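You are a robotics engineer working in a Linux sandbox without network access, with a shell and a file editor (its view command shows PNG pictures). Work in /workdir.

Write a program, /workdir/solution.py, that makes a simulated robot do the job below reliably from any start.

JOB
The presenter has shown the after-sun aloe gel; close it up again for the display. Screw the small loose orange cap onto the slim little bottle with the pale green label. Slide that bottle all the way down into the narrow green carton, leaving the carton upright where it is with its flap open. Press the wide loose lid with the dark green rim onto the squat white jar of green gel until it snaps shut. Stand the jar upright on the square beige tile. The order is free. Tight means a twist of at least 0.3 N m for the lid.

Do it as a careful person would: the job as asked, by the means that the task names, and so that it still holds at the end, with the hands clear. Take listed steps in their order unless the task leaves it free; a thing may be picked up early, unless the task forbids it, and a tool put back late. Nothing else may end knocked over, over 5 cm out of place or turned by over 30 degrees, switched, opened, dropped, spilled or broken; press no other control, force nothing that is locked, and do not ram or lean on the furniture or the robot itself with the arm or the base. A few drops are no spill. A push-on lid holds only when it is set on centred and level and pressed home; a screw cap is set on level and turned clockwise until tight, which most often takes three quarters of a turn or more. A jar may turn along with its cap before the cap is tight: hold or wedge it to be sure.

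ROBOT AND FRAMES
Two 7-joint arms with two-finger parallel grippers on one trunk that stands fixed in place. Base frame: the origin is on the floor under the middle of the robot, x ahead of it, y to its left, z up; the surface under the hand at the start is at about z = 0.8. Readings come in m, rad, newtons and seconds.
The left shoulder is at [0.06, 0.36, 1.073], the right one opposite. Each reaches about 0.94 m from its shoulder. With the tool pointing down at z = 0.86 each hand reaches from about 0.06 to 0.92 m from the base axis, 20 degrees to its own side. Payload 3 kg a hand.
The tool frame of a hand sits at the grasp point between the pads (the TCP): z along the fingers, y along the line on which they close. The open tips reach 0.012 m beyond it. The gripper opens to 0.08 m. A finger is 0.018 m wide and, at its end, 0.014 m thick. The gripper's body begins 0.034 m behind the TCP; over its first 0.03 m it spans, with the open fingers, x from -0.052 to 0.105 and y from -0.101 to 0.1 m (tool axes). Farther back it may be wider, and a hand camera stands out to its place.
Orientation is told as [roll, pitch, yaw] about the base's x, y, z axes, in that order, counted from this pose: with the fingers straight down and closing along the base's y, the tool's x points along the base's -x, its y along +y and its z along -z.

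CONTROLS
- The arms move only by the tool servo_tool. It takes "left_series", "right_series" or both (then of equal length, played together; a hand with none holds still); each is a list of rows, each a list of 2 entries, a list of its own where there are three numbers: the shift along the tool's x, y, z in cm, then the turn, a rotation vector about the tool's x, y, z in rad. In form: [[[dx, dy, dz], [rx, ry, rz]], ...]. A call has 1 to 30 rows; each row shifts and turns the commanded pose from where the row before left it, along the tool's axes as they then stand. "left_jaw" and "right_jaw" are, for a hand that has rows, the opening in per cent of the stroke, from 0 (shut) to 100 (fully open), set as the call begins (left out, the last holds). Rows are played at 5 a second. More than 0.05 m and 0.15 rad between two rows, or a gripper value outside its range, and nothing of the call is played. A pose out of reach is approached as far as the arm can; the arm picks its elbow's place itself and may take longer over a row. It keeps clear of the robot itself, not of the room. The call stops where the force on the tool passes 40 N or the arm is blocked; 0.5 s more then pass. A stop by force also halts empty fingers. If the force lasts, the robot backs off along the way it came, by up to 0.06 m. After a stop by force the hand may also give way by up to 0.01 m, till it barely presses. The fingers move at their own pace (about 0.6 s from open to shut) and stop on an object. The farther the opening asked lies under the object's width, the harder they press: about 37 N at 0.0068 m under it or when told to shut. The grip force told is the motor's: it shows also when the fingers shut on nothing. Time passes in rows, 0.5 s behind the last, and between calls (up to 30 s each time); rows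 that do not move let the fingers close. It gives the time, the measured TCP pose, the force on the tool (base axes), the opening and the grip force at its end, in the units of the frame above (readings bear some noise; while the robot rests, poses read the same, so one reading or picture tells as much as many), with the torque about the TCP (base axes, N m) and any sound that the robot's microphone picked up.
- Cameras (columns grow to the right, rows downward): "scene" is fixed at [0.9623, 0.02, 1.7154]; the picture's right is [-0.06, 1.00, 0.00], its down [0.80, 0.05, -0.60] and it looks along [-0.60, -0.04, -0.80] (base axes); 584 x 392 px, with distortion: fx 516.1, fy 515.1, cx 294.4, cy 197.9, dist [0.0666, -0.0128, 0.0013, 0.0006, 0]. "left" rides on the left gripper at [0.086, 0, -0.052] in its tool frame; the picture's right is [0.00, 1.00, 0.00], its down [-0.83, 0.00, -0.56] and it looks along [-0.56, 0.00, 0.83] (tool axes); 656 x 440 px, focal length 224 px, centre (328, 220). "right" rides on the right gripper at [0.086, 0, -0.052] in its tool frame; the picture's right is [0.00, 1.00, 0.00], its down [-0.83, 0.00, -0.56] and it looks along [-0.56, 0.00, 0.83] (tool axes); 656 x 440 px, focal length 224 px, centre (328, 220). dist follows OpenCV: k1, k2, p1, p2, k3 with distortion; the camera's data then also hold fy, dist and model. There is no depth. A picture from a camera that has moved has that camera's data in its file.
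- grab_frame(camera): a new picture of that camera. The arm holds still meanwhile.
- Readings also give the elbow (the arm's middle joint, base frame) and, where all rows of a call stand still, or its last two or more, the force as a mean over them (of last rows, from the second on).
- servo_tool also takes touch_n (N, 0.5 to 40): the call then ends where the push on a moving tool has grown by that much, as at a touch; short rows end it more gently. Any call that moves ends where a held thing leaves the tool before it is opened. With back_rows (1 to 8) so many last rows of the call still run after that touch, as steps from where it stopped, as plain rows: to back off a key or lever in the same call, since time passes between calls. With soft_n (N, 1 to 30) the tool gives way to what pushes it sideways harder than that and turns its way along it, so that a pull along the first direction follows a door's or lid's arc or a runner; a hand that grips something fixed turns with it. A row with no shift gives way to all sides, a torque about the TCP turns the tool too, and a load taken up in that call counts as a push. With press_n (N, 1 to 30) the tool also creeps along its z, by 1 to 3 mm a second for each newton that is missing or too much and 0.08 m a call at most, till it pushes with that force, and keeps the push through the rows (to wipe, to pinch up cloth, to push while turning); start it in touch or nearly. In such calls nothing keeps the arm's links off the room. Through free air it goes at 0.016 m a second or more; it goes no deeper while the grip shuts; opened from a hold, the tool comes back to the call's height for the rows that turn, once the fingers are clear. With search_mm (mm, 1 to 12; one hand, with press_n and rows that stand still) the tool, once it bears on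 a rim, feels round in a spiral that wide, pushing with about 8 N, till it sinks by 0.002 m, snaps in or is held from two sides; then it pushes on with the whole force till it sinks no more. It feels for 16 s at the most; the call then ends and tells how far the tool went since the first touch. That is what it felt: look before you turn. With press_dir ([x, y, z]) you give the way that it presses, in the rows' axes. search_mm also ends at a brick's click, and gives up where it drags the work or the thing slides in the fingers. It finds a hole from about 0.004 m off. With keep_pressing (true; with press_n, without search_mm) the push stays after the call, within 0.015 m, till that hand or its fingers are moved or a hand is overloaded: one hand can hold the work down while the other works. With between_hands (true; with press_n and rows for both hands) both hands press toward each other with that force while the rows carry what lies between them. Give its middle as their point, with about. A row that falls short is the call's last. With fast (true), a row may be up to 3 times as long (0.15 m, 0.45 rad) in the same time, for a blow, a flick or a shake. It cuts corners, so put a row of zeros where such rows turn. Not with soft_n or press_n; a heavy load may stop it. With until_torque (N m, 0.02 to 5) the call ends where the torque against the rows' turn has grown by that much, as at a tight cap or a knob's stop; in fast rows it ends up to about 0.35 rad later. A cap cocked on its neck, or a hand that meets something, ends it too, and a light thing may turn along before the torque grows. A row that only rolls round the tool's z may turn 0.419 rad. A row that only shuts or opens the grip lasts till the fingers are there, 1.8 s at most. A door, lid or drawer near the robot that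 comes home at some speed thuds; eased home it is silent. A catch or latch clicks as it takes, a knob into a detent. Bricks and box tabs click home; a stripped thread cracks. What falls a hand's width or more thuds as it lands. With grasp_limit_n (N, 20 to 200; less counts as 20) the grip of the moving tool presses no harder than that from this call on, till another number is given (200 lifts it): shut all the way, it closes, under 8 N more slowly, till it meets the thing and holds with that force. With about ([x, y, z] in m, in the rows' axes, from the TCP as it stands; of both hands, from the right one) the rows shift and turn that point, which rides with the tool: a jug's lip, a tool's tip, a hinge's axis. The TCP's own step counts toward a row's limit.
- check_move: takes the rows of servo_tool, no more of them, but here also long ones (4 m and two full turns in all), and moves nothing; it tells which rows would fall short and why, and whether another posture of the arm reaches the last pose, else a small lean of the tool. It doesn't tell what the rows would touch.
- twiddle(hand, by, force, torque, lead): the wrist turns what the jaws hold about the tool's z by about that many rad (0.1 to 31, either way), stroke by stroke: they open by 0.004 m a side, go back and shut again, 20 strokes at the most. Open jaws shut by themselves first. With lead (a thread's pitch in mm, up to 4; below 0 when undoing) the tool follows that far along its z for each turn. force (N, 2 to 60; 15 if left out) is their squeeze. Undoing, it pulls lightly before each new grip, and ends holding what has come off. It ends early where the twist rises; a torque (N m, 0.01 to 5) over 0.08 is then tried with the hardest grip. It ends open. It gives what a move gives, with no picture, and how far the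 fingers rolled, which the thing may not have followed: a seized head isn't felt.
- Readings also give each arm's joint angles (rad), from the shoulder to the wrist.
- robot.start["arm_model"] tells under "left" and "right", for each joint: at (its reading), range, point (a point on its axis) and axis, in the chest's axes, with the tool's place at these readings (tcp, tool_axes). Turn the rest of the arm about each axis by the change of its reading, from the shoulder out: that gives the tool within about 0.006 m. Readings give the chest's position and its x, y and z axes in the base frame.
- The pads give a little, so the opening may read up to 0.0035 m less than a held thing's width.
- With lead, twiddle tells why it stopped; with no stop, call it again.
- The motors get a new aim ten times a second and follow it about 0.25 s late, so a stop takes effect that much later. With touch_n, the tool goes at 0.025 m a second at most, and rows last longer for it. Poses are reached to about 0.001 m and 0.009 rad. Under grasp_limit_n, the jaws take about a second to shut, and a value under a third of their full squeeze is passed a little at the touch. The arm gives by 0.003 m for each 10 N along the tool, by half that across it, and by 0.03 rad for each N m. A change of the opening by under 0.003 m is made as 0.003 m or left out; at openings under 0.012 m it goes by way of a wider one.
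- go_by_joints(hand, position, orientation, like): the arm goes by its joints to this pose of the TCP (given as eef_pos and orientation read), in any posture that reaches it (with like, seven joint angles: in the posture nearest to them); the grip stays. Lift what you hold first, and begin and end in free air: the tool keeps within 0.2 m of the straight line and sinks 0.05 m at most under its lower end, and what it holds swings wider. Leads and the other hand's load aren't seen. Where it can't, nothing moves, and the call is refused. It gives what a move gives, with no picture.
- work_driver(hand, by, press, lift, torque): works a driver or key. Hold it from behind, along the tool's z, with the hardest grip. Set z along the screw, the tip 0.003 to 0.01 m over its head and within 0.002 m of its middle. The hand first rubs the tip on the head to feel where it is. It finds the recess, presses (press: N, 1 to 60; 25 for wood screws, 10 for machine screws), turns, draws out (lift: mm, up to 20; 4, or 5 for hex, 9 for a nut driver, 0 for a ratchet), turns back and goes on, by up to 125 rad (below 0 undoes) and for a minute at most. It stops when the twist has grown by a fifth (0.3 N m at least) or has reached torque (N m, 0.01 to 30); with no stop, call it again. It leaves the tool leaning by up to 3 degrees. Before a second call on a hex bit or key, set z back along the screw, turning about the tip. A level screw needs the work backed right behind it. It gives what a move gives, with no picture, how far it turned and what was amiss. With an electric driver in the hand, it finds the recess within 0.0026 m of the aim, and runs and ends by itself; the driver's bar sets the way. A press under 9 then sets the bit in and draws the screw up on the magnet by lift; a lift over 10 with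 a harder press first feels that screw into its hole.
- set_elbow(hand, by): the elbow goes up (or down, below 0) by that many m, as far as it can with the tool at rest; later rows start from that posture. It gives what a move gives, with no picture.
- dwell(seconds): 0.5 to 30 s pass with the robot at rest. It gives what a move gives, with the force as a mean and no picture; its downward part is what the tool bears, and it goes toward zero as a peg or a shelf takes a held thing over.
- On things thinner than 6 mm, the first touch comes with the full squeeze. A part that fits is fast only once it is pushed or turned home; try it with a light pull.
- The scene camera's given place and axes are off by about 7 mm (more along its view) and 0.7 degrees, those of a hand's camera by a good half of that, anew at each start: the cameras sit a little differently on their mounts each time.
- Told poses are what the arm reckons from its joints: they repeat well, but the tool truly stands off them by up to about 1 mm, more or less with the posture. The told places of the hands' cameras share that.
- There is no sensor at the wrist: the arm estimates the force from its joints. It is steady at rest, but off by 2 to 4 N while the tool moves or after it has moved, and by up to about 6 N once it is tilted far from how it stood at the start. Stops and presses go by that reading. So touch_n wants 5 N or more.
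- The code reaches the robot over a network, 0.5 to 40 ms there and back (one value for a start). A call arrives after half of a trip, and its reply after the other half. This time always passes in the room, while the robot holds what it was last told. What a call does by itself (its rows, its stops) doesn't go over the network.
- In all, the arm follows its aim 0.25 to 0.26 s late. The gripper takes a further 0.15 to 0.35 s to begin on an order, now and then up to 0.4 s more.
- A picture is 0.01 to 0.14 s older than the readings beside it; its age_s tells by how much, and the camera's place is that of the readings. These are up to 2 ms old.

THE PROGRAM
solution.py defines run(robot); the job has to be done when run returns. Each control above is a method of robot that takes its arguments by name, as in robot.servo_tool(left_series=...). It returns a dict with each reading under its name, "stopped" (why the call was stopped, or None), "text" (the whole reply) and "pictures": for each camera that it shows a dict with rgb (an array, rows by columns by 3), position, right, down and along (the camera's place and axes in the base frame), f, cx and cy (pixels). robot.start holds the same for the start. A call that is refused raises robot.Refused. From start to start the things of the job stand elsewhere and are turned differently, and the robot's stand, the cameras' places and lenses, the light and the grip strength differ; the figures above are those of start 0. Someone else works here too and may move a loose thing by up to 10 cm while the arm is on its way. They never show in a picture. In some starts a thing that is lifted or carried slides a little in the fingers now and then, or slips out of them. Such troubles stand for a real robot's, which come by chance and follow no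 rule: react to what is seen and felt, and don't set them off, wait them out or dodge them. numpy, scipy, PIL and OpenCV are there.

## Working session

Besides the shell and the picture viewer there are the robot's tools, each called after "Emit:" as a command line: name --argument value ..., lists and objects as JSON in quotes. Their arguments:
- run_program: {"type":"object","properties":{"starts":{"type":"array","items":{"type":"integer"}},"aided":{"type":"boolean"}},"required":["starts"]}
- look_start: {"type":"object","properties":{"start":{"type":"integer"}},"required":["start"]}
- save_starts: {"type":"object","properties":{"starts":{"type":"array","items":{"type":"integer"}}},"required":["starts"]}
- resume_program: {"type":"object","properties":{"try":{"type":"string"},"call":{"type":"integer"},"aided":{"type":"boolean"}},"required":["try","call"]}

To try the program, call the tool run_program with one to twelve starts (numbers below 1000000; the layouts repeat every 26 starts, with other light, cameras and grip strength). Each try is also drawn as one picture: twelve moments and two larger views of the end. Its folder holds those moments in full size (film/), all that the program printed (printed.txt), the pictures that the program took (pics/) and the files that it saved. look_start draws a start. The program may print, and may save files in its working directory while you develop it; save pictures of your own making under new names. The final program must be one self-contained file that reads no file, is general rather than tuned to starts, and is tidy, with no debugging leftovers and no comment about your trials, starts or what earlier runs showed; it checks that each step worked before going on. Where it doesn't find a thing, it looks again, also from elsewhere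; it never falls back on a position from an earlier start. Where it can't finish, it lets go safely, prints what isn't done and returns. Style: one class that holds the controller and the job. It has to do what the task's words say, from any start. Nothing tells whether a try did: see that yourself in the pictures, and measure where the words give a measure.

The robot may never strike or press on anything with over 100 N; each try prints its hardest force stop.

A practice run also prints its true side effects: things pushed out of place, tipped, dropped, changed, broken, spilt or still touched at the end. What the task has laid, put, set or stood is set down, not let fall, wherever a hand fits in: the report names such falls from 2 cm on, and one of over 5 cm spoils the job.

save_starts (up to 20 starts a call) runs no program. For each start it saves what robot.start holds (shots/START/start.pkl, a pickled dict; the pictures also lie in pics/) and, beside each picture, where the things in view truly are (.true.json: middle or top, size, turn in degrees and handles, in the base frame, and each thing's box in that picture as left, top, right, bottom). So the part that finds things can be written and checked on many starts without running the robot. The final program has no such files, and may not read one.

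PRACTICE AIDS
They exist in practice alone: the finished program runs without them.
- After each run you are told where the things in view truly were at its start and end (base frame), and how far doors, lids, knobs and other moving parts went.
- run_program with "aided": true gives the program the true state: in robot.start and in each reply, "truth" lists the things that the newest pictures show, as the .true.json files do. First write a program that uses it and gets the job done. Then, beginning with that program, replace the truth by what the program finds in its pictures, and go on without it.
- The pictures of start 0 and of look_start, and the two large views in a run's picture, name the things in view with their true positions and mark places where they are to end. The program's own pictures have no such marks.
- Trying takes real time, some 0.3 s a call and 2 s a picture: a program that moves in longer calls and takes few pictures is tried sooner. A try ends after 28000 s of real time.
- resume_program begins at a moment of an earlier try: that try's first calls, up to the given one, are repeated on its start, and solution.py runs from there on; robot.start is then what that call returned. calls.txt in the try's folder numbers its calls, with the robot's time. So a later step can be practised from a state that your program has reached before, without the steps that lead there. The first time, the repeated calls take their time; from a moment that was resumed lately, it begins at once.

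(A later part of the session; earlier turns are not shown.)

```bash
cd /workdir/dev; cat lg.sh; W=250 ./lg.sh 030_start3039 | head -150
```

```text
#!/bin/bash
# lg.sh RUN [pattern to drop]
grep -v "survey\|park\|# shot\|saw None False None \[\]${2:+\\|$2}" /workdir/runs/$1*/out.txt | sed 's/ F\[[^]]*\]//' | cut -c1-${W:-230}
  # found {'carton': (0.9, [-0.7, 1.0, 0.0], 0.0), 'bottle': (0.88, [-1.1, 0.3, 0.0], 0.0), 'jar': (0.9, [-1.5, 1.9, -0.5], 0.0), 'lid': (0.91, [-0.6, 0.4, 0.0], 0.0), 'cap': (0.91, [-1.3, 0.6, 0.0], 0.0), 'tile': (0.9, [-2.7, -1.6, 0.0], 0.0)} missi
15 t28 pick/jaws l [0.3306,0.5582,1.2008][0.002,0.005,-0.003] Tz-0.07/-0.04 o0.044 g0.1    
16 t30 approach/travel l [0.4276,0.3297,1.0001][0.002,0.007,-0.164] Tz-0.07/-0.12 o0.044 g0.1    
  # saw cap True (1.0, [0.3, 0.0, 0.0]) []
18 t32 approach/travel l [0.4293,0.3293,0.8544][0.002,0.0,-0.173] Tz-0.11/-0.09 o0.044 g0.1    
  # saw cap True (0.97, [0.7, 0.1, 0.0]) []
20 t34 take/pick l [0.4318,0.3296,0.8322][0.002,-0.002,-0.171] Tz-0.08/0.02 o0.044 g0.1    
21 t35 pick/touch l [0.4302,0.3296,0.8138][0.002,0.0,-0.164] Tz-0.12/0.02 o0.044 g0.0    
22 t37 pick/jaws l [0.4301,0.3296,0.8137][0.002,0.0,-0.164] Tz-0.12/0.02 o0.0226 g41.1    
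23 t38 take/pick l [0.4306,0.3302,0.8388][0.002,0.0,-0.164] Tz-0.28/0.02 o0.0226 g40.9    cap[0.43,0.33,0.833]y-90t0
24 t39 take/pick l [0.4312,0.3299,0.874][-0.007,0.0,-0.164] Tz-0.12/-0.01 o0.0226 g41.2    cap[0.431,0.33,0.868]y-90t0
  # held cap 1.0 [-0.001   0.     -0.0127  0.     -0.0031  0.    ] [-0.8, 0.1, 1.3]
26 t44 approach/travel l [0.586,0.3792,0.9646][0.0,-0.006,1.644] Tz-0.08/0.01 o0.0226 g41.2    cap[0.586,0.379,0.959]y14t0
  # held cap 0.9 [-0.0003  0.0002 -0.0132  0.0001 -0.0028  0.    ] [-0.2, -0.1, 0.4]
  # saw bottle True (0.9, [-0.1, 0.4, 0.0]) []
28 t45 screw_cap_on/set_on l [0.5868,0.3792,0.9387][0.0,0.007,1.651] Tz-0.02/-0.05 o0.0226 g41.3    cap[0.587,0.379,0.933]y14t0
29 t47 set_on/touch l [0.5871,0.3793,0.9263][0.0,0.007,1.651] Tz-0.04/-0.05 o0.0226 g40.9  TOUCH  cap[0.587,0.379,0.921]y14t0
30 t48 pack_bottle/screw_cap_on l [0.5872,0.3794,0.9262][0.0,0.007,1.651] Tz-0.03/-0.05 o0.0226 g40.8    
31 t54 screw_cap_on/screw l [0.5876,0.3791,0.9239][0.0,0.012,-1.855] Tz0.02/-0.03 o0.0226 g40.8    bottle[0.588,0.38,0.861]y47t1 cap[0.588,0.379,0.918]y173t1
32 t57 screw_cap_on/screw l [0.5886,0.3788,0.9232][-0.002,0.008,3.135] Tz-0.14/-0.14 o0.0226 g40.8    bottle[0.589,0.378,0.861]y29t0 cap[0.588,0.378,0.918]y99t0
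33 t58 pack_bottle/screw_cap_on l [0.5875,0.3794,0.9598][-0.007,0.007,3.137] Tz-0.18/-0.15 o0.0226 g41.5    bottle[0.588,0.38,0.897]y29t1 cap[0.587,0.379,0.954]y99t1
  # held capped bottle 0.87 [ 0.000e+00  1.000e-04 -1.229e-01  6.000e-04 -4.900e-03  0.000e+00] [0.2, -0.2, 0.9]
36 t66 tighten_cap/travel l [0.5512,0.1001,1.1618][0.003,0.003,0.724] Tz-0.01/0.1 o0.0226 g41.3    bottle[0.551,0.1,1.099]y-109t0 cap[0.551,0.1,1.156]y-39t0
  # held capped bottle 0.88 [ 1.000e-04 -1.000e-04 -1.232e-01 -1.200e-03 -1.400e-03  0.000e+00] [-0.0, 0.1, -0.4]
38 t67 pack_bottle/tighten_cap l [0.5502,0.1007,1.1627][0.002,0.004,0.731] Tz0.01/0.13 o0.0226 g41.0    bottle[0.55,0.101,1.1]y-108t0 cap[0.55,0.101,1.157]y-39t0
39 t68 tighten_cap/jaws r [0.3302,-0.5578,1.1981][0.003,0.001,-0.002] Tz0.12/0.01 o0.0799 g0.1    bottle[0.55,0.1,1.1]y-108t0
40 t73 pack_bottle/tighten_cap r [0.5511,-0.0486,1.18][0.047,-1.452,1.524] Tz0.19/-0.09 o0.0799 g0.1 ('E',[0.275,-0.5969,1.1362],[2.05,-1.42,-1.38,2.32,-0.21,0.35,-1.13])   bottle[0.549,0.1,1.101]y-108t0 cap[0.55,0.1,1.157]y-39t0
41 t75 pack_bottle/tighten_cap r [0.5507,0.0303,1.0901][-0.009,-1.458,1.576] Tz0.1/-0.06 o0.0799 g0.1 ('E',[0.3271,-0.545,1.1043],[2.28,-1.47,-1.57,2.28,-0.26,0.15,-1.25])   bottle[0.55,0.1,1.1]y-108t0
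42 t76 pack_bottle/tighten_cap r [0.55,0.1005,1.0903][-0.002,-1.443,1.576] Tz0.21/-0.13 o0.0799 g0.0 ('E',[0.3589,-0.4849,1.116],[2.49,-1.43,-1.6,2.16,-0.25,0.08,-1.22])   
43 t78 tighten_cap/jaws r [0.5502,0.1003,1.0903][0.007,-1.444,1.567] Tz0.24/-0.15 o0.0281 g40.8 ('E',[0.3589,-0.4849,1.116],[2.49,-1.43,-1.6,2.16,-0.25,0.08,-1.22])   
44 t79 twist/screw l [0.5503,0.1002,1.1625][0.0,0.0,0.508] Tz0.26/-0.1 o0.0226 g41.1    bottle[0.55,0.1,1.1]y-109t0 cap[0.55,0.1,1.157]y-51t0
45 t80 twist/screw l [0.5502,0.1003,1.1623][-0.002,0.0,0.27] Tz0.45/-0.31 o0.0226 g41.1    cap[0.55,0.1,1.157]y-64t0
46 t80 twist/screw l [0.5504,0.1009,1.1626][0.0,0.005,0.04] Tz0.53/-0.46 o0.0226 g40.8    bottle[0.55,0.101,1.101]y-117t0 cap[0.55,0.101,1.157]y-75t0
47 t81 twist/screw l [0.5494,0.1007,1.1626][-0.002,0.004,-0.19] Tz0.49/-0.3 o0.0229 g40.8    bottle[0.551,0.1,1.1]y-118t0 cap[0.551,0.1,1.157]y-76t0
48 t82 twist/screw l [0.5504,0.1006,1.1625][0.0,0.005,-0.422] Tz0.43/-0.33 o0.0226 g41.4    bottle[0.55,0.101,1.1]y-118t0 cap[0.55,0.101,1.157]y-76t0
49 t83 twist/screw l [0.5501,0.1006,1.1628][0.0,0.002,-0.656] Tz0.4/-0.31 o0.0229 g41.0    bottle[0.55,0.101,1.101]y-118t1 cap[0.549,0.101,1.157]y-76t1
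50 t84 twist/screw l [0.5506,0.1002,1.1627][-0.002,0.002,-0.876] Tz0.48/-0.43 o0.0226 g40.9    cap[0.549,0.102,1.157]y-76t1
51 t85 twist/screw l [0.5498,0.1014,1.1628][0.0,0.0,-1.113] Tz0.45/-0.37 o0.0229 g41.1    bottle[0.55,0.1,1.101]y-119t1 cap[0.55,0.101,1.157]y-77t1
52 t86 twist/screw l [0.55,0.1008,1.1626][0.0,0.002,-1.34] Tz0.48/-0.32 o0.0226 g41.5    bottle[0.55,0.101,1.1]y-119t1 cap[0.549,0.102,1.157]y-77t1
53 t87 twist/screw l [0.5506,0.1022,1.1627][0.002,0.005,-1.574] Tz0.28/-0.31 o0.0226 g41.1    bottle[0.551,0.102,1.101]y-130t1 cap[0.551,0.104,1.157]y-88t1
54 t88 twist/screw l [0.5507,0.1019,1.1626][0.0,0.005,-1.557] Tz0.03/-0.08 o0.0226 g40.5    bottle[0.551,0.102,1.1]y-130t1 cap[0.551,0.103,1.157]y-87t1
55 t90 tighten_cap/jaws l [0.5512,0.1026,1.1622][0.0,0.005,-1.567] Tz-0.14/0.21 o0.0444 g0.1    bottle[0.55,0.104,1.1]y-131t4 cap[0.55,0.108,1.156]y-88t4
56 t90 pack_bottle/tighten_cap l [0.55,0.1003,1.1691][0.0,0.005,-1.545] Tz-0.08/0.26 o0.0444 g0.1    
57 t92 tighten_cap/jaws l [0.55,0.1003,1.169][0.0,0.005,-1.545] Tz-0.09/0.19 o0.0226 g40.6    cap[0.55,0.108,1.156]y-89t4
58 t93 tighten_cap/jaws r [0.5506,0.1004,1.0902][-0.007,-1.449,1.578] Tz0.2/-0.09 o0.0799 g0.0 ('E',[0.359,-0.485,1.1149],[2.49,-1.43,-1.6,2.16,-0.25,0.08,-1.23])   
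59 t95 pack_bottle/tighten_cap r [0.5496,-0.05,1.18][0.0,-1.445,1.571] Tz0.06/-0.01 o0.0799 g0.0 ('E',[0.273,-0.5988,1.138],[2.04,-1.41,-1.38,2.33,-0.21,0.36,-1.13])   bottle[0.55,0.104,1.099]y-131t4
61 t102 approach/travel l [0.5468,-0.11,1.1401][-0.002,-0.005,-0.396] Tz-0.07/0.06 o0.0226 g40.9    bottle[0.544,-0.109,1.071]y-66t5 cap[0.539,-0.107,1.127]y-23t5
  # held capped bottle 0.84 [ 0.0009 -0.0003 -0.1306 -0.0026 -0.0692  0.    ] [-0.1, -0.1, -0.7]
  # saw carton True (0.96, [-0.4, 0.1, 0.0]) []
63 t105 pack_bottle/box_bottle l [0.5543,-0.1145,1.0743][0.003,0.071,-0.405] Tz-0.01/0.14 o0.0226 g41.3    bottle[0.547,-0.111,1.005]y-66t1 cap[0.546,-0.111,1.062]y-23t1
64 t111 box_bottle/touch l [0.5538,-0.1134,0.9505][0.007,0.07,-0.403] Tz-0.12/0.14 o0.0226 g40.9    bottle[0.546,-0.11,0.882]y-66t1 cap[0.545,-0.11,0.938]y-23t1
65 t112 release/jaws l [0.5534,-0.1139,0.9507][0.005,0.07,-0.405] Tz-0.13/0.14 o0.0326 g0.1    bottle[0.546,-0.108,0.864]y-66t2 carton[0.548,-0.109,0.869]y-85t2 cap[0.547,-0.106,0.92]y-23t2
68 t120 pick/jaws l [0.3294,0.5592,1.1996][0.0,0.004,-0.001] Tz-0.19/-0.17 o0.0799 g0.1    
69 t124 approach/travel l [0.5991,0.0097,0.9998][-0.004,0.0,-1.361] Tz-0.08/-0.09 o0.0799 g0.1    
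  # saw lid True (0.99, [-0.3, 0.1, 0.0]) []
71 t126 approach/travel l [0.6001,0.0102,0.8545][-0.002,-0.002,-1.358] Tz-0.12/0.0 o0.0799 g0.2    
  # saw lid True (0.98, [0.2, 0.1, 0.0]) []
73 t127 take/pick l [0.5998,0.0094,0.8324][0.003,0.003,-1.358] Tz-0.11/0.03 o0.0799 g0.1    
74 t128 pick/touch l [0.6009,0.0109,0.8136][0.003,0.005,-1.358] Tz0.06/0.07 o0.0799 g0.0    
75 t130 pick/jaws l [0.6008,0.0109,0.8135][-0.002,0.002,-1.365] Tz-0.07/0.07 o0.0699 g41.1    
76 t131 take/pick l [0.6009,0.0108,0.8387][-0.002,0.002,-1.365] Tz-0.12/0.06 o0.0699 g40.5    lid[0.601,0.01,0.83]y-90t0
77 t132 take/pick l [0.5998,0.0108,0.8732][0.0,0.0,-1.363] Tz-0.14/0.03 o0.0699 g40.8    lid[0.6,0.01,0.865]y-90t0
  # held lid 0.98 [ 0.0007  0.     -0.0131 -0.0009 -0.0044  0.    ] [-0.0, 0.2, 0.1]
79 t136 approach/travel l [0.4982,0.3242,0.9266][-0.002,-0.002,-0.171] Tz-0.07/-0.08 o0.0699 g40.5    lid[0.499,0.324,0.914]y-21t0
  # held lid 0.99 [ 0.0008  0.     -0.0174 -0.0002 -0.0025  0.    ] [1.0, 0.1, 0.2]
  # saw jar True (1.0, [-0.2, -0.0, -0.5]) []
81 t138 shut_jar/set_on l [0.4992,0.3221,0.8704][-0.002,-0.002,-0.171] Tz-0.18/-0.06 o0.0699 g40.1    lid[0.499,0.322,0.858]y-21t0
82 t139 set_on/touch l [0.4992,0.3222,0.8661][-0.002,0.0,-0.169] Tz-0.19/-0.03 o0.0699 g40.0  TOUCH  lid[0.5,0.322,0.853]y-21t1
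83 t140 shut_jar/set_on l [0.4982,0.3225,0.871][0.002,0.007,-0.169] Tz-0.24/-0.02 o0.0699 g40.4    lid[0.499,0.322,0.858]y-21t0
84 t141 set_on/touch l [0.4989,0.322,0.8659][0.003,0.007,-0.171] Tz-0.08/-0.03 o0.0699 g40.4  TOUCH  lid[0.499,0.322,0.853]y-21t0
85 t142 shut_jar/set_on l [0.4992,0.3221,0.8704][-0.002,-0.002,-0.169] Tz-0.21/-0.06 o0.0699 g40.4    lid[0.5,0.322,0.858]y-21t1
86 t144 set_on/touch l [0.4984,0.3216,0.8662][-0.002,-0.002,-0.169] Tz-0.18/-0.09 o0.0699 g40.4  TOUCH  lid[0.499,0.321,0.854]y-21t1
87 t144 shut_jar/set_on l [0.4999,0.3229,0.8709][0.002,0.007,-0.17] Tz-0.11/-0.08 o0.0699 g40.3    lid[0.5,0.323,0.858]y-21t0
88 t146 set_on/touch l [0.4999,0.3229,0.8661][0.002,0.005,-0.169] Tz-0.13/0.01 o0.0699 g40.5  TOUCH  lid[0.5,0.322,0.854]y-21t0
89 t147 shut_jar/set_on l [0.4983,0.3216,0.8708][0.002,0.007,-0.169] Tz-0.27/0.06 o0.0699 g40.5    lid[0.499,0.321,0.858]y-21t0
90 t148 set_on/touch l [0.4986,0.3219,0.866][0.004,0.005,-0.169] Tz-0.12/0.05 o0.0699 g40.9  TOUCH  lid[0.499,0.322,0.854]y-21t0
91 t149 shut_jar/set_on l [0.4994,0.3211,0.8703][-0.002,-0.002,-0.169] Tz-0.08/0.04 o0.0699 g40.1    lid[0.5,0.321,0.858]y-21t1
92 t150 set_on/touch l [0.4998,0.3218,0.8662][-0.002,-0.002,-0.169] Tz-0.12/-0.02 o0.0699 g40.5  TOUCH  lid[0.5,0.321,0.854]y-21t0
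93 t151 shut_jar/set_on l [0.499,0.3227,0.8704][-0.002,-0.002,-0.169] Tz-0.16/0.0 o0.0699 g40.5    lid[0.499,0.322,0.858]y-21t0
94 t152 set_on/touch l [0.4991,0.3228,0.8664][0.003,0.005,-0.169] Tz-0.12/0.01 o0.0699 g40.2  TOUCH  lid[0.499,0.323,0.854]y-21t0
95 t153 shut_jar/set_on l [0.4984,0.3211,0.8703][-0.002,-0.002,-0.169] Tz-0.12/0.02 o0.0699 g40.3    lid[0.499,0.321,0.858]y-21t0
96 t154 set_on/touch l [0.4982,0.3213,0.8662][-0.002,-0.002,-0.169] Tz-0.11/0.04 o0.0699 g39.9  TOUCH  lid[0.499,0.321,0.854]y-21t0
97 t155 shut_jar/set_on l [0.5001,0.3227,0.8706][-0.005,0.009,-0.169] Tz0.03/0.05 o0.0699 g40.3    lid[0.5,0.322,0.858]y-21t1
98 t156 set_on/touch l [0.5007,0.322,0.866][0.0,0.009,-0.167] Tz-0.05/-0.01 o0.0699 g40.5  TOUCH  lid[0.501,0.322,0.853]y-21t1
99 t158 shut_jar/set_on l [0.4974,0.3232,0.8705][-0.005,0.0,-0.176] Tz0.04/-0.01 o0.0699 g40.5    lid[0.498,0.323,0.858]y-21t0
100 t159 set_on/touch l [0.498,0.3226,0.8663][0.002,-0.003,-0.167] Tz-0.03/0.01 o0.0699 g40.6  TOUCH  lid[0.499,0.322,0.854]y-21t0
101 t160 shut_jar/set_on l [0.4994,0.3214,0.8704][0.0,0.007,-0.174] Tz-0.16/0.03 o0.0699 g40.5    lid[0.5,0.321,0.858]y-21t0
102 t161 set_on/touch l [0.4996,0.321,0.8664][0.0,0.007,-0.176] Tz-0.02/0.0 o0.0699 g40.5  TOUCH  lid[0.5,0.321,0.854]y-21t0
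103 t162 shut_jar/set_on l [0.4993,0.3239,0.8703][0.0,0.007,-0.166] Tz-0.1/0.01 o0.0699 g40.6    lid[0.5,0.324,0.858]y-21t0
104 t163 set_on/touch l [0.4989,0.3237,0.8663][0.002,0.0,-0.166] Tz-0.04/-0.04 o0.0699 g40.6  TOUCH  lid[0.499,0.324,0.854]y-21t0
105 t164 shut_jar/set_on l [0.4975,0.3207,0.8705][0.002,0.0,-0.166] Tz-0.18/-0.07 o0.0699 g40.9    lid[0.498,0.32,0.858]y-21t0
106 t165 set_on/touch l [0.4978,0.321,0.8661][0.002,0.0,-0.166] Tz0.01/-0.03 o0.0699 g40.0  TOUCH  lid[0.498,0.321,0.854]y-21t0
107 t166 shut_jar/set_on l [0.5014,0.3217,0.8707][-0.005,0.005,-0.176] Tz-0.12/-0.02 o0.0699 g40.1    lid[0.502,0.321,0.858]y-21t0
108 t168 set_on/touch l [0.5015,0.3217,0.8664][-0.005,0.005,-0.174] Tz-0.17/-0.01 o0.0699 g40.5  TOUCH  lid[0.502,0.321,0.854]y-21t0
109 t168 shut_jar/set_on l [0.4973,0.3238,0.8708][0.002,0.0,-0.166] Tz-0.37/0.02 o0.0699 g40.0    lid[0.498,0.323,0.858]y-21t0
110 t170 set_on/touch l [0.4976,0.3238,0.8662][0.0,0.0,-0.168] Tz-0.2/0.07 o0.0699 g40.4  TOUCH  lid[0.498,0.323,0.854]y-21t0
111 t170 shut_jar/set_on l [0.4991,0.3199,0.8708][0.007,0.007,-0.176] Tz-0.09/0.07 o0.0699 g40.5    lid[0.499,0.32,0.858]y-21t0
112 t172 set_on/touch l [0.4995,0.32,0.8661][0.007,0.005,-0.175] Tz-0.18/0.1 o0.0699 g40.4  TOUCH  lid[0.5,0.32,0.854]y-21t0
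113 t173 shut_jar/set_on l [0.5002,0.3236,0.8703][-0.005,0.003,-0.166] Tz-0.21/0.06 o0.0699 g40.1    lid[0.501,0.323,0.858]y-21t0
114 t174 set_on/touch l [0.5002,0.3236,0.8663][-0.005,0.003,-0.166] Tz-0.18/0.13 o0.0699 g40.4  TOUCH  lid[0.5,0.323,0.854]y-21t0
115 t175 shut_jar/set_on l [0.497,0.322,0.8704][-0.005,0.003,-0.166] Tz-0.26/0.13 o0.0699 g40.2    lid[0.497,0.322,0.858]y-21t0
116 t176 set_on/touch l [0.4973,0.3219,0.8659][0.002,-0.002,-0.166] Tz-0.1/0.1 o0.0699 g40.1  TOUCH  lid[0.498,0.322,0.854]y-21t1
117 t177 shut_jar/set_on l [0.5002,0.3208,0.8707][0.0,0.011,-0.173] Tz-0.17/0.16 o0.0699 g40.7    lid[0.5,0.321,0.858]y-21t0
118 t178 set_on/touch l [0.5,0.3209,0.866][0.002,0.011,-0.173] Tz-0.2/0.17 o0.0699 g40.4  TOUCH  lid[0.5,0.321,0.854]y-21t0
119 t179 shut_jar/set_on l [0.4993,0.3243,0.8701][-0.002,-0.005,-0.168] Tz-0.09/0.08 o0.0699 g40.0    lid[0.5,0.324,0.858]y-21t0
120 t181 set_on/touch l [0.4995,0.3245,0.866][-0.004,-0.004,-0.168] Tz-0.05/0.03 o0.0699 g40.5  TOUCH  lid[0.5,0.324,0.854]y-21t0
  # SETBACK RuntimeError: the lid does not go over the rim
121 t182 let_go l [0.4986,0.3241,0.9158][-0.002,-0.005,-0.168] Tz-0.15/0.01 o0.0699 g40.1    lid[0.499,0.324,0.903]y-21t0
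  # held lid 0.97 [ 0.0008  0.0001 -0.017  -0.0001 -0.0048  0.    ] [0.4, -0.0, 0.8]
123 t186 put/travel l [0.5601,0.18,0.8467][0.005,0.003,-0.435] Tz-0.17/-0.12 o0.0699 g39.8    lid[0.56,0.18,0.834]y-36t0
124 t190 put/touch l [0.56,0.1803,0.8171][-0.003,0.007,-0.433] Tz-0.06/-0.15 o0.0699 g39.9  TOUCH  lid[0.56,0.18,0.805]y-36t0
125 t190 release/jaws l [0.5601,0.1803,0.8171][-0.003,0.007,-0.434] Tz-0.06/-0.15 o0.0799 g0.1    
126 t191 let_go/put l [0.5602,0.1797,0.8666][-0.003,0.007,-0.433] Tz-0.2/-0.13 o0.0799 g0.1    
  # found {'full carton': (0.93, [-0.6, 1.2, 0.0], 0.0), 'jar': (0.94, [-1.4, 1.1, -0.5], 0.0), 'lid': (0.9, [-0.8, 0.6, 0.0], 0.0), 'tile': (0.89, [-2.4, -1.6, 0.0], 0.0)} missing [] 2332
141 t220 pick/jaws l [0.3311,0.5596,1.1998][0.002,-0.002,-0.004] Tz-0.14/-0.04 o0.0799 g0.2    
142 t224 approach/travel l [0.56,0.1792,0.9993][-0.002,-0.003,1.311] Tz-0.07/0.2 o0.0799 g0.1    
  # saw lid True (0.99, [0.5, -0.7, 0.0]) []
144 t226 approach/travel l [0.561,0.1795,0.8544][-0.002,-0.003,1.311] Tz0.05/0.16 o0.0799 g0.0    
  # saw lid True (0.99, [0.5, -0.3, 0.0]) []
146 t228 take/pick l [0.5603,0.1797,0.8325][0.002,0.003,1.311] Tz-0.08/0.21 o0.0799 g0.1    
147 t229 pick/touch l [0.5603,0.1798,0.8143][0.004,0.003,1.311] Tz0.0/0.1 o0.0799 g0.0    
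148 t231 pick/jaws l [0.5603,0.1798,0.8141][0.0,-0.002,1.311] Tz-0.11/0.1 o0.071 g40.5    
149 t232 take/pick l [0.5604,0.1801,0.8391][0.0,-0.002,1.311] Tz-0.11/0.06 o0.071 g41.1    lid[0.56,0.18,0.83]y-36t0
150 t233 take/pick l [0.5608,0.1798,0.8743][0.0,-0.002,1.311] Tz-0.17/0.02 o0.071 g40.5    lid[0.56,0.179,0.865]y-36t0
  # held lid 1.01 [ 0.0001  0.     -0.014  -0.0025  0.0021  0.    ] [0.8, 0.9, 0.3]
152 t236 approach/travel l [0.4988,0.3215,0.9267][0.0,0.003,1.576] Tz-0.14/0.0 o0.071 g40.8    lid[0.499,0.321,0.917]y-21t0
  # held lid 1.0 [ 0.0001  0.     -0.014  -0.0025  0.0021  0.    ] [-0.2, 0.6, 0.7]
  # saw jar True (0.97, [-0.3, -0.5, -0.5]) []
154 t238 shut_jar/set_on l [0.4992,0.3221,0.867][0.0,0.003,1.576] Tz-0.18/0.07 o0.071 g40.4    lid[0.499,0.322,0.858]y-21t0
155 t240 set_on/touch l [0.5,0.3213,0.8588][0.005,-0.002,1.576] Tz0.01/0.19 o0.071 g40.9  TOUCH  jar[0.5,0.321,0.825]y-79t0 lid[0.5,0.321,0.849]y-21t0
156 t241 stand_jar/shut_jar l [0.5002,0.3214,0.8586][0.002,-0.002,1.576] Tz0.01/0.19 o0.071 g41.2    
157 t242 stand_jar/shut_jar l [0.5002,0.3214,0.8575][0.002,-0.004,1.576] Tz0.04/0.19 o0.071 g41.1   snap jar[0.5,0.321,0.824]y-79t0 lid[0.5,0.321,0.848]y-21t0
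158 t244 stand_jar/shut_jar l [0.4995,0.3217,0.8821][0.007,-0.004,1.576] Tz-0.24/0.09 o0.071 g40.9    jar[0.499,0.321,0.849]y-79t0 lid[0.499,0.321,0.873]y-21t0
159 t247 approach/travel l [0.4092,0.0087,0.9785][-0.005,-0.005,0.873] Tz-0.18/0.18 o0.071 g40.9    jar[0.409,0.009,0.945]y-119t0 lid[0.409,0.009,0.969]y-61t0
  # held shut jar 1.01 [-0.     -0.0001 -0.058  -0.0022  0.0024  0.    ] [0.5, -0.3, 0.0]
  # saw tile True (0.91, [-1.7, -2.2, 0.0]) []
161 t249 put/travel l [0.411,0.0093,0.8987][-0.004,-0.005,0.867] Tz-0.03/0.01 o0.071 g40.7    jar[0.411,0.009,0.866]y-120t0 lid[0.411,0.009,0.89]y-62t0
162 t253 put/touch l [0.4117,0.0086,0.8694][0.002,-0.005,0.875] Tz-0.14/0.07 o0.071 g41.3  TOUCH  jar[0.411,0.009,0.837]y-119t0 lid[0.411,0.009,0.86]y-61t0
163 t254 release/jaws l [0.4116,0.0086,0.8694][0.002,-0.005,0.875] Tz-0.14/0.06 o0.0799 g0.1    
164 t255 stand_jar/put l [0.4112,0.009,0.92][0.002,-0.004,0.875] Tz-0.16/0.01 o0.0799 g0.1    
  # found {'full carton': (0.9, [-0.9, 1.0, 0.0], 0.0), 'shut jar': (0.92, [-0.9, 0.3, -0.5], 0.0), 'tile': (0.93, [-2.4, -1.2, 0.0], 0.0)} missing [] 2346
```

```bash
cd /workdir/dev; cat src/d_job.py
```

```text
    # ---- Picking and placing ----

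    def held(self, hand, pose=None):
        """The place of the hand's load with the hand at that pose, or where it is aimed."""
        pose, grip = self.aim[hand] if pose is None else pose, self.load[hand][1]
        return np.r_[placed(grip[:3], pose)[0], pose[3:] + grip[3:]]

    def over(self, hand, point, yaw):
        """The pose at which the hand's load is upright with its foot at the point."""
        pose = np.r_[np.zeros(3), -self.load[hand][1][3:5], yaw]
        pose[:3] = point[:3] - self.held(hand, pose)[:3]
        return pose

    def sight(self, hand, name, pose):
        """Goes to the pose and finds the thing anew from there, else from higher up and other sides.

        A fallen thing shows too little from some sides; then its place from the survey stands."""
        high = max(pose[2] + 0.02, TABLE + 0.2 - (self.load[hand][1][2] if self.load[hand] else 0.0))
        way = np.sign(self.mid_yaw(hand, pose) - pose[5])
        for lookout in [pose] + [np.r_[self.at[name][:2], high, 0.0, 0.0, pose[5] + turn * way] for turn in (1.2, 2.4)]:
            self.travel(hand, lookout)
            if self.observe(hand, name) or self.at[name][4]:
                return
        raise RuntimeError(f"the {name} is not where it was")

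    def approach(self, hand, name, plan, *heights):
        """Comes in to these heights over the planned pose, and gives the pose that suits the thing as last seen."""
        top = GRIP[name][0] if name in GRIP else 0.0
        for _ in range(4):
            pose, before = plan(), self.obstacles()
            if pose is None:
                raise RuntimeError(f"the {hand} hand cannot get at the {name}")
            for height in heights:
                was, near = self.at[name], backed(pose, height)
                self.sight(hand, name, near)
                if np.abs(self.obstacles() - before).max() > 0.01:
                    break
                if abs(self.aim[hand][5] - near[5]) > 0.5:
                    self.travel(hand, near)
                pose = pose + np.r_[along(self.at[name], top) - along(was, top), np.zeros(3)]
            else:
                return pose
        raise RuntimeError(f"the {name} does not stay where it was seen")

    def holds(self, name):
        """The ways to take a thing as it rests, best first: height along it, width there and leans of the hand."""
        height, width, _ = GRIP[name]
        body = [(z, 2 * ROUND[name][0]) for z in (0.06, 0.085, 0.025) if "bottle" in name]
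        if self.at[name][4] == 0:
            return [(height, width, (0.0,)), (height, width, LEANS)] + [(*hold, (-0.8, 0.8, 1.2)) for hold in body[:2]]
        ends = [END_TO_END] if name == "cap" and lies(self.at[name]) else []
        return [(height, width, STEEP)] + [(*hold, (0.0, *LEANS)) for hold in [(height, width)] + body + ends]

    def grip_stance(self, hand, name, hold=None, place=None, without=()):
        """The pose for taking a thing with that hold, from straight above if none is given, or None."""
        place = self.at[name] if place is None else place
        height, width, leans = hold or (*GRIP[name][:2], (0.0,))
        point = along(place, height)
        point[2] = max(point[2], lowest(name, place) + GRIP["cap"][0])
        yaws = None
        if lies(place):
            yaw = place[5] + np.pi / 2 * ((height, width) == END_TO_END)
            yaws = [yaw] if leans == STEEP else [yaw, yaw + np.pi]
        return self.stance(hand, point, GRIP[name][2], (name, *without), leans, yaws)

    def pick(self, hand, name, hold=None):
        self.park(OTHER[hand])
        width, gap = (hold or GRIP[name])[1], GRIP[name][2]
        self.jaws(hand, gap)
        afar = 0.2 - GRIP[name][0] * (self.at[name][4] == 0)
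        pose = self.approach(hand, name, lambda: self.grip_stance(hand, name, hold), afar, 0.04)
        self.move(hand, backed(pose, 0.04), backed(pose, 0.018))
        if self.touch(hand, pose, 8.0) and self.pose(hand)[2] > pose[2] + 0.002:
            raise RuntimeError(f"the fingers met something above the {name}")
        if self.pose(hand)[2] < pose[2] - 0.001:
            self.move(hand, raised(self.aim[hand], 0.001))
        self.jaws(hand, 0.0)
        if not -0.004 < self.opening(hand) - width < (0.008 if self.at[name][4] else 0.001):
            self.jaws(hand, gap)
            raise RuntimeError(f"the fingers missed the {name}")
        place, at = self.at.pop(name), self.pose(hand)
        foot, axis = (place - at)[:3] @ turn_of(at), turn_of(place)[:, 2] @ turn_of(at)
        self.load[hand] = (name, np.array([foot[0], 0.0, foot[2], 0.0, np.arctan2(axis[0], axis[2]), 0.0]))
        self.gap[hand] = width
        self.move(hand, backed(pose, 0.025), step=0.01)
        self.move(hand, backed(pose, 0.06), step=0.02)
        if name in CLOSED:
            self.check_whole(hand, place)
        self.observe(hand)

    def settled(self, hand, pose, ground):
        """The place where the load comes to rest if it is let go at that pose, on ground of that height."""
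        rest, radius = self.held(hand, pose), ROUND[self.load[hand][0]][0]
        if abs(rest[4]) < 0.5:
            return np.r_[rest[:2], ground, np.zeros(3)]
        return np.r_[rest[:2], ground + radius, 0.0, np.pi / 2, rest[5] + np.pi * (rest[4] < 0)]

    def put_stance(self, hand, place):
        """The pose that sets the load on the place: upright, or else lying so that it can be stood up next."""
        name, grip = self.load[hand]
        radius, height = ROUND[name]
        wanted = np.pi / 2 * (abs(self.held(hand)[4]) > 2.4) - grip[4]
        leans = [lean for lean in wanted + np.arange(0, 0.5 * np.arctan(2 * radius / height), 0.1) if abs(lean) < 0.9]
        fallback = None
        for lean in leans + [self.aim[hand][4]]:
            point = place[:3] - [0, 0, lowest(name, self.held(hand, np.array([0, 0, 0, 0, lean, 0.0])))]
            for pose in self.stances(hand, point, GRIP[name][2], leans=(lean,), laden=True):
                pose[2] = point[2]
                rest = self.settled(hand, pose, place[2])
                if not lies(rest) or self.grip_stance(hand, name, (*GRIP[name][:2], STEEP), rest) is not None:
                    return pose
                fallback = pose if fallback is None else fallback
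        return fallback

    def put(self, hand, place):
        name, pose = self.load[hand][0], self.put_stance(hand, place)
        if pose is None:
            raise RuntimeError(f"there is no room to put the {name} down")
        self.travel(hand, raised(pose, 0.03))
        if not self.touch(hand, raised(pose, -0.015), step=0.002):
            raise RuntimeError(f"the {name} did not come to stand")
        self.at[name] = self.settled(hand, self.aim[hand], place[2])
        self.release(hand, GRIP[name][2])
        self.move(hand, backed(self.aim[hand], 0.05))

    def release(self, hand, gap):
        self.load[hand] = None
        self.jaws(hand, gap)

    def set_on(self, hand, seat, depth):
        """Lowers a cap or lid at points ever farther round its seat, till it sinks past the rim."""
        name = self.load[hand][0]
        for k in range(20):
            pose = seat + np.r_[0.0005 * np.sqrt(k) * np.array([np.cos(2.4 * k), np.sin(2.4 * k)]), np.zeros(4)]
            above = raised(pose, depth + 0.004)
            self.move(hand, raised(self.aim[hand], above[2] - self.aim[hand][2]) if k else raised(above, 0.01), above)
            if not self.touch(hand, raised(pose, -0.006), step=0.003):
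                raise RuntimeError(f"there is nothing under the {name}")
            if self.pose(hand)[2] < seat[2] + 0.5 * depth:
                return
        raise RuntimeError(f"the {name} does not go over the rim")

    def by_space(self, spots, near, skip=(), least=0.0):
        """Those spots with that much bare table around them, the roomiest and nearest first."""
        points = np.vstack([self.obstacles(skip), self.clutter])
        tall = np.where(points[:, 2] > TABLE + 0.07, 0.06, 0.0)
        apart = np.linalg.norm(points[:, :2] - spots[:, None, :2], axis=2)
        merit = 5 * (apart - tall).min(axis=1, initial=0.12) - np.linalg.norm(spots - near[:3], axis=1)
        return [spots[k] for k in np.argsort(-merit) if apart[k].min(initial=1.0) > least]

    def free_spot(self, name, hands, near):
        """A bare place with room around it that all these hands reach."""
        spots = block([0.3, -0.4, TABLE], [0.8, 0.44, TABLE], (26, 43, 1))
        for hand in hands:
            spots = spots[np.abs(np.linalg.norm((spots - self.shoulder(hand))[:, :2], axis=1) - 0.59) < 0.14]
        for spot in self.by_space(spots, near, (name,), ROUND[name][0] + 0.02):
            place = np.r_[spot, np.zeros(3)]
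            if all(self.grip_stance(hand, name, place=place) is not None for hand in hands):
                return place
        raise RuntimeError(f"there is no free spot for the {name}")

    def taker(self, name, first, without=()):
        """A hand and a hold with which a thing can be taken where it is, or None."""
        return next(((hand, hold) for hold in self.holds(name) for hand in (first, OTHER[first])
                     if self.grip_stance(hand, name, hold, without=without) is not None), None)

    def bring(self, name, to):
        """Sets a thing on a free spot within reach of the hand 'to'."""
        hand, hold = self.taker(name, to) or (None, None)
        if hand is None:
            raise RuntimeError(f"no hand can get at the {name}")
        spot = self.free_spot(name, {hand, to}, self.at[name])
        self.pick(hand, name, hold)
        self.put(hand, spot)

    def lay_open(self, name, hand):
        """Moves as few things as will do for the hand to take this one from above; a fallen one is moved once."""
        others = sorted(set(ROUND) & set(self.at) - {name})
        few = [(), *combinations(others, 1)]
        for moves in few + [(name,), *combinations(others, 2)] + [(*first, name) for first in few[1:]]:
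            if ((name in moves or not self.at[name][4] and self.grip_stance(hand, name, without=moves) is not None)
                    and all(self.taker(moved, hand, moves[:k]) for k, moved in enumerate(moves))):
                for moved in moves:
                    self.bring(moved, hand)
                return
        raise RuntimeError(f"the {name} is hemmed in")

    def take(self, hand, name):
        """Gets a thing into the hand, gripped from straight above, also out of the other hand."""
        if self.load[OTHER[hand]]:
            self.put(OTHER[hand], self.free_spot(name, HANDS, self.aim[OTHER[hand]]))
        if not self.load[hand]:
            self.lay_open(name, hand)
            self.pick(hand, name)

    def make_ready(self, *names):
        """Checks that these things have been found, and stands up those that have fallen over."""
        for _ in range(6):
            for name in names:
                if name not in self.at:
                    raise RuntimeError(f"the {name} is not to be seen")
            if self.upset and "cap" in names:
                self.study_cap()
            fallen = [name for name in names if self.at[name][4]]
            if not fallen:
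                return
            self.lay_open(fallen[0], "left")
            self.survey()
        raise RuntimeError(f"the {fallen[0]} does not stand up")

    # ---- The bottle ----

    def stroke_stance(self, hand):
        """The first pose of a long clockwise stroke over the bottle, or None."""
        point = self.at["bottle"][:3] + [0, 0, GRIP["capped bottle"][0]]
        first, last = (np.r_[point, 0.0, 0.0, self.mid_yaw(hand, point) + yaw] for yaw in (2.4, -2.4))
        room = self.room(hand, between(first, last, 1.0, 0.15), self.obstacles(("bottle", "cap")), GRIP["cap"][2])
        return first if room > 0.01 and self.comes_to(hand, first) and self.reaches(hand, last) else None

    def screw(self, hand, angle, sink=0.0):
        """Turns the load clockwise about the upright through its top, sinking by that much on the way."""
        start = self.aim[hand]
        top = along(self.held(hand), ROUND[self.load[hand][0]][1] - 0.008)
        poses = []
        for share in np.linspace(0.0, 1.0, 2 + int(abs(angle) / 0.12))[1:]:
            turned = np.r_[top - [0, 0, sink * share], 0.0, 0.0, -angle * share]
            poses.append(np.r_[placed(start[:3] - top, turned)[0], start[3:] + turned[3:]])
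        return self.glide(hand, *poses)

    def screw_cap_on(self, hand):
        """Screws the cap onto the standing bottle and lifts the two by it."""
        if self.stroke_stance(hand) is None:
            self.bring("bottle", hand)
        self.take(hand, "cap")
        self.begun.add("capped bottle")
        yaw = self.approach(hand, "bottle", lambda: self.stroke_stance(hand), 0.04)[5]
        self.set_on(hand, self.over(hand, raised(self.at["bottle"], 0.112), yaw), 0.0095)
        seat = self.pose(hand)[2]
        self.glide(hand, raised(self.aim[hand], -0.0025))
        stopped = self.screw(hand, 4.8, 0.0024)
        self.check_loads()
        cap = np.r_[self.load[hand][1][:3], np.zeros(3)]
        self.load[hand] = ("capped bottle", raised(cap, -CLOSED["capped bottle"][2]))
        sunk, place = seat - self.pose(hand)[2], self.at.pop("bottle")
        self.move(hand, raised(self.aim[hand], 0.04), step=0.01)
        self.check_whole(hand, place)
        self.observe(hand)
        if stopped or sunk < 0.0012:
            raise RuntimeError("the cap did not take the thread")

    def meeting(self, hand):
        """Where the bottle's foot is held, and the poses from which the other hand grips it from the side.

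        It is so high that the level forearm passes over everything on the table."""
        helper, points = OTHER[hand], np.vstack([self.obstacles(), self.clutter])
        spots = block([0.45, -0.05, 1.03], [0.6, 0.1, 1.09], (4, 4, 3)) * [1, SIDE[hand], 1]
        for spot in self.by_space(spots, self.aim[hand]):
            side = np.r_[spot, 0.0, -1.45, SIDE[hand] * np.pi / 2]
            ready = side - np.r_[0.0, 0.07 * SIDE[hand], np.zeros(4)]
            foot = np.r_[spot - [0, 0, 0.05], 0.0, 0.0, self.mid_yaw(hand, spot) + 2.0]
            top = self.over(hand, foot, foot[5])
            if (self.room(helper, [side, ready], points, STROKE) > 0.025
                    and self.room(hand, between(top, top - [0, 0, 0, 0, 0, 4.0], 1.0, 0.3), points, 0.044, True) > 0.025
                    and self.reaches(helper, side, ready) and self.reaches(hand, top)):
                return foot, ready, side
        raise RuntimeError("there is no room for the hands to meet")

    def tighten_cap(self, hand):
        """The other hand holds the bottle while this one twists the cap tight and grips it anew by its top."""
        helper = OTHER[hand]
        foot, ready, side = self.meeting(hand)
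        self.travel(hand, self.over(hand, foot, foot[5]))
        self.observe(hand)
        self.move(hand, self.over(hand, foot, foot[5]))
        self.jaws(helper, STROKE)
        above = np.r_[ready[0], ready[1] - 0.08 * SIDE[hand], 1.18, ready[3:]]
        self.move(helper, above)
        try:
            self.move(helper, ready - np.r_[0.0, 0.02 * SIDE[hand], np.zeros(4)], ready)
            self.move(helper, side, step=0.02)
            self.jaws(helper, 0.0)
            if abs(self.opening(helper) - 2 * ROUND["bottle"][0]) > 0.004:
                raise RuntimeError("the bottle is not between the fingers")
            self.twist(hand)
            self.made_fast.add("cap")
            name, grip = self.load[hand]
            self.jaws(hand, GRIP[name][2])
            lift = 0.129 + grip[2]
            self.move(hand, raised(self.aim[hand], lift))
            self.jaws(hand, 0.0)
            self.load[hand], self.gap[hand] = (name, raised(grip, -lift)), GRIP[name][1]
        finally:
            self.jaws(helper, STROKE)
            self.move(helper, ready, above)
            self.park(helper)

    def twist(self, hand):
        """Turns the cap on till the fingers slip, and checks the twist that the two wrists have felt."""
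        def between_wrists():
            return (self.now[hand + "_torque"][2] - self.now[OTHER[hand] + "_torque"][2]) / 2

        slack, felt = between_wrists(), []
        for step in range(16):
            self.screw(hand, 0.23)
            self.check_loads()
            felt.append(between_wrists() - slack)
            if step >= 9 and np.convolve(felt, np.ones(3) / 3, "valid").max() > TIGHT:
                self.screw(hand, -0.03)
                return
        raise RuntimeError("the cap does not get tight")

    def carton_stance(self, hand):
        """The pose with the fingertips just over the carton's mouth, clear of the flap, or None."""
        place = self.at["carton"]
        yaws = [place[5] + turn + off for turn in (0.0, np.pi) for off in (-0.5, 0.0, 0.5)]
        return self.stance(hand, place[:3] + [0, 0, CARTON[2] + TIP + 0.002], 0.032, ("carton", "capped bottle"),
                           yaws=yaws, least=0.005)

    def box_bottle(self, hand):
        pose = self.approach(hand, "carton", lambda: self.carton_stance(hand), 0.19)
        mouth = self.over(hand, raised(self.at["carton"], CARTON[2] + 0.008), pose[5])
        self.move(hand, raised(mouth, 0.02), mouth, step=0.02)
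        self.begun.add("full carton")
        deep = raised(mouth, pose[2] - mouth[2])
        if self.touch(hand, deep, step=0.005) and self.pose(hand)[2] > deep[2] + 0.005:
            raise RuntimeError("the bottle caught on the carton")
        self.release(hand, 0.032)
        self.at["full carton"] = self.at.pop("carton")
        self.park(hand)

    def put_carton_back(self):
        """Takes the full carton by its sides and stands it where it was before something fell against it."""
        places = (self.at["full carton"], self.carton_home)
        if not self.by_space(self.carton_home[None, :3], self.carton_home, ("full carton", "tile"), 0.02):
            raise RuntimeError("the carton's place is taken")
        for hand, turn in product(HANDS, (0.0, np.pi)):
            here, there = (self.stance(hand, along(place, 0.128), STROKE, ("full carton",), yaws=[place[5] + turn])
                           for place in places)
            if here is not None and there is not None:
                self.jaws(hand, STROKE)
                self.travel(hand, raised(here, 0.03))
                self.move(hand, here, step=0.01)
                self.jaws(hand, 2 * CARTON[1] - 0.003)
                self.move(hand, raised(here, 0.03), raised(there, 0.03), step=0.01)
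                self.touch(hand, raised(there, -0.005), step=0.002)
                self.jaws(hand, STROKE)
                return self.park(hand)
        raise RuntimeError("no hand can get at the carton")

    def bottle_is_packed(self):
        if "full carton" not in self.at or self.carton_home is None:
            return "full carton" in self.at
        off = self.at["full carton"] - self.carton_home
        return np.linalg.norm(off[:2]) < 0.03 and abs(wrapped(off[5])) < 0.35

    def pack_bottle(self):
        if "full carton" in self.at:
            return self.put_carton_back()
        self.make_ready("carton", *(["capped bottle"] if "capped bottle" in self.at else ["bottle", "cap"]))
        if "bottle" in self.at:
            self.screw_cap_on("left")
        if "cap" not in self.made_fast:
            self.take("left", "capped bottle")
            self.tighten_cap("left")
        hand = next((hand for hand in HANDS if self.carton_stance(hand) is not None), "left")
        self.take(hand, "capped bottle")
        self.box_bottle(hand)

    # ---- The jar ----

    def lid_stance(self, hand):
        return self.stance(hand, self.at["jar"][:3] + [0, 0, 0.057], STROKE, ("jar", "lid"))

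    def tile_stance(self, hand):
        """The pose over the tile's middle, or near it, at which the hand can stand the jar, or None."""
        points = self.at["tile"][:3] + [0, 0, TILE[1] + 0.057] + np.vstack([np.zeros(3), 0.012 * circle(6)])
        poses = (self.stance(hand, point, STROKE, ("jar", "shut jar")) for point in points)
        return next((pose for pose in poses if pose is not None), None)

    def shut_jar(self, hand):
        """Presses the lid onto the standing jar till it snaps, and lifts the two by it."""
        if self.lid_stance(hand) is None:
            self.bring("jar", hand)
        self.take(hand, "lid")
        self.begun.add("shut jar")
        yaw = self.approach(hand, "jar", lambda: self.lid_stance(hand), 0.07)[5]
        self.heard = ""
        self.set_on(hand, self.over(hand, raised(self.at["jar"], 0.0448), yaw), 0.0045)
        for _ in range(6):
            self.glide(hand, raised(self.aim[hand], -0.003), step=0.002)
            if "snap" in self.heard or self.now[hand + "_ft_force"][2] > 26:
                break
        if "snap" not in self.heard:
            raise RuntimeError("the lid did not snap")
        self.made_fast.add("lid")
        grip = self.load[hand][1]
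        self.load[hand] = ("shut jar", np.r_[grip[:2], self.at.pop("jar")[2] - self.pose(hand)[2], np.zeros(3)])
        self.move(hand, raised(self.pose(hand), 0.025), step=0.005)

    def jar_is_stood(self):
        if not {"shut jar", "tile"} <= set(self.at) or "lid" not in self.made_fast:
            return False
        jar, tile = self.at["shut jar"], self.at["tile"]
        return jar[4] == 0 and np.abs((jar - tile)[:3] @ turn_of(tile))[:2].max() < TILE[0] - ROUND["jar"][0]

    def stand_jar(self):
        self.make_ready("tile", *(["shut jar"] if "shut jar" in self.at else ["jar", "lid"]))
        hands = sorted(HANDS[::-1], key=lambda hand: (self.tile_stance(hand) is None) + 2 * sum(
            self.grip_stance(hand, name) is None for name in ("jar", "lid") if name in self.at))
        if "jar" in self.at:
            self.shut_jar(hands[0])
        hand = next((hand for hand in hands if self.tile_stance(hand) is not None), hands[0])
        self.take(hand, "shut jar")
        self.made_fast.add("lid")
        pose = self.approach(hand, "tile", lambda: self.tile_stance(hand), 0.11)
        self.put(hand, np.r_[pose[:2], TABLE + TILE[1]])
        self.park(hand)

    # ---- The job ----

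    def let_go(self, hand):
        """Sets down what the hand holds, on a free spot if it can, and takes the hand out of the way."""
        self.aim[hand] = self.pose(hand)
        with suppress(*self.setbacks):
            if self.load[hand]:
                self.move(hand, raised(self.aim[hand], 0.05), step=0.01)
                self.observe(hand)
        with suppress(*self.setbacks):
            if self.load[hand]:
                self.put(hand, self.free_spot(self.load[hand][0], (hand,), self.aim[hand]))
        with suppress(*self.setbacks):
            if self.load[hand]:
                self.touch(hand, raised(self.aim[hand], TABLE - self.aim[hand][2]))
                self.release(hand, GRIP[self.load[hand][0]][2])
        with suppress(*self.setbacks):
            self.park(hand)

    def work(self):
        """Does what the table shows to be undone; after a setback, lets go and begins with the other task."""
        tasks = [(self.pack_bottle, self.bottle_is_packed, "the bottle is not capped and boxed where the carton stood"),
                 (self.stand_jar, self.jar_is_stood, "the jar is not shut and on its tile")]
        for tries_left in range(10, -1, -1):
            try:
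                self.survey()
                undone = [task for task, is_done, _ in tasks if not is_done()]
                if not undone or not tries_left:
                    break
                for task in undone:
                    task()
            except self.setbacks as setback:
                print("Setback:", setback)
                for hand in HANDS:
                    self.let_go(hand)
                self.upset, self.slant = True, self.chance.uniform(-2.0, 2.0)
                tasks.reverse()
        for _, is_done, lack in tasks:
            if not is_done():
                print("Not done:", lack)
```

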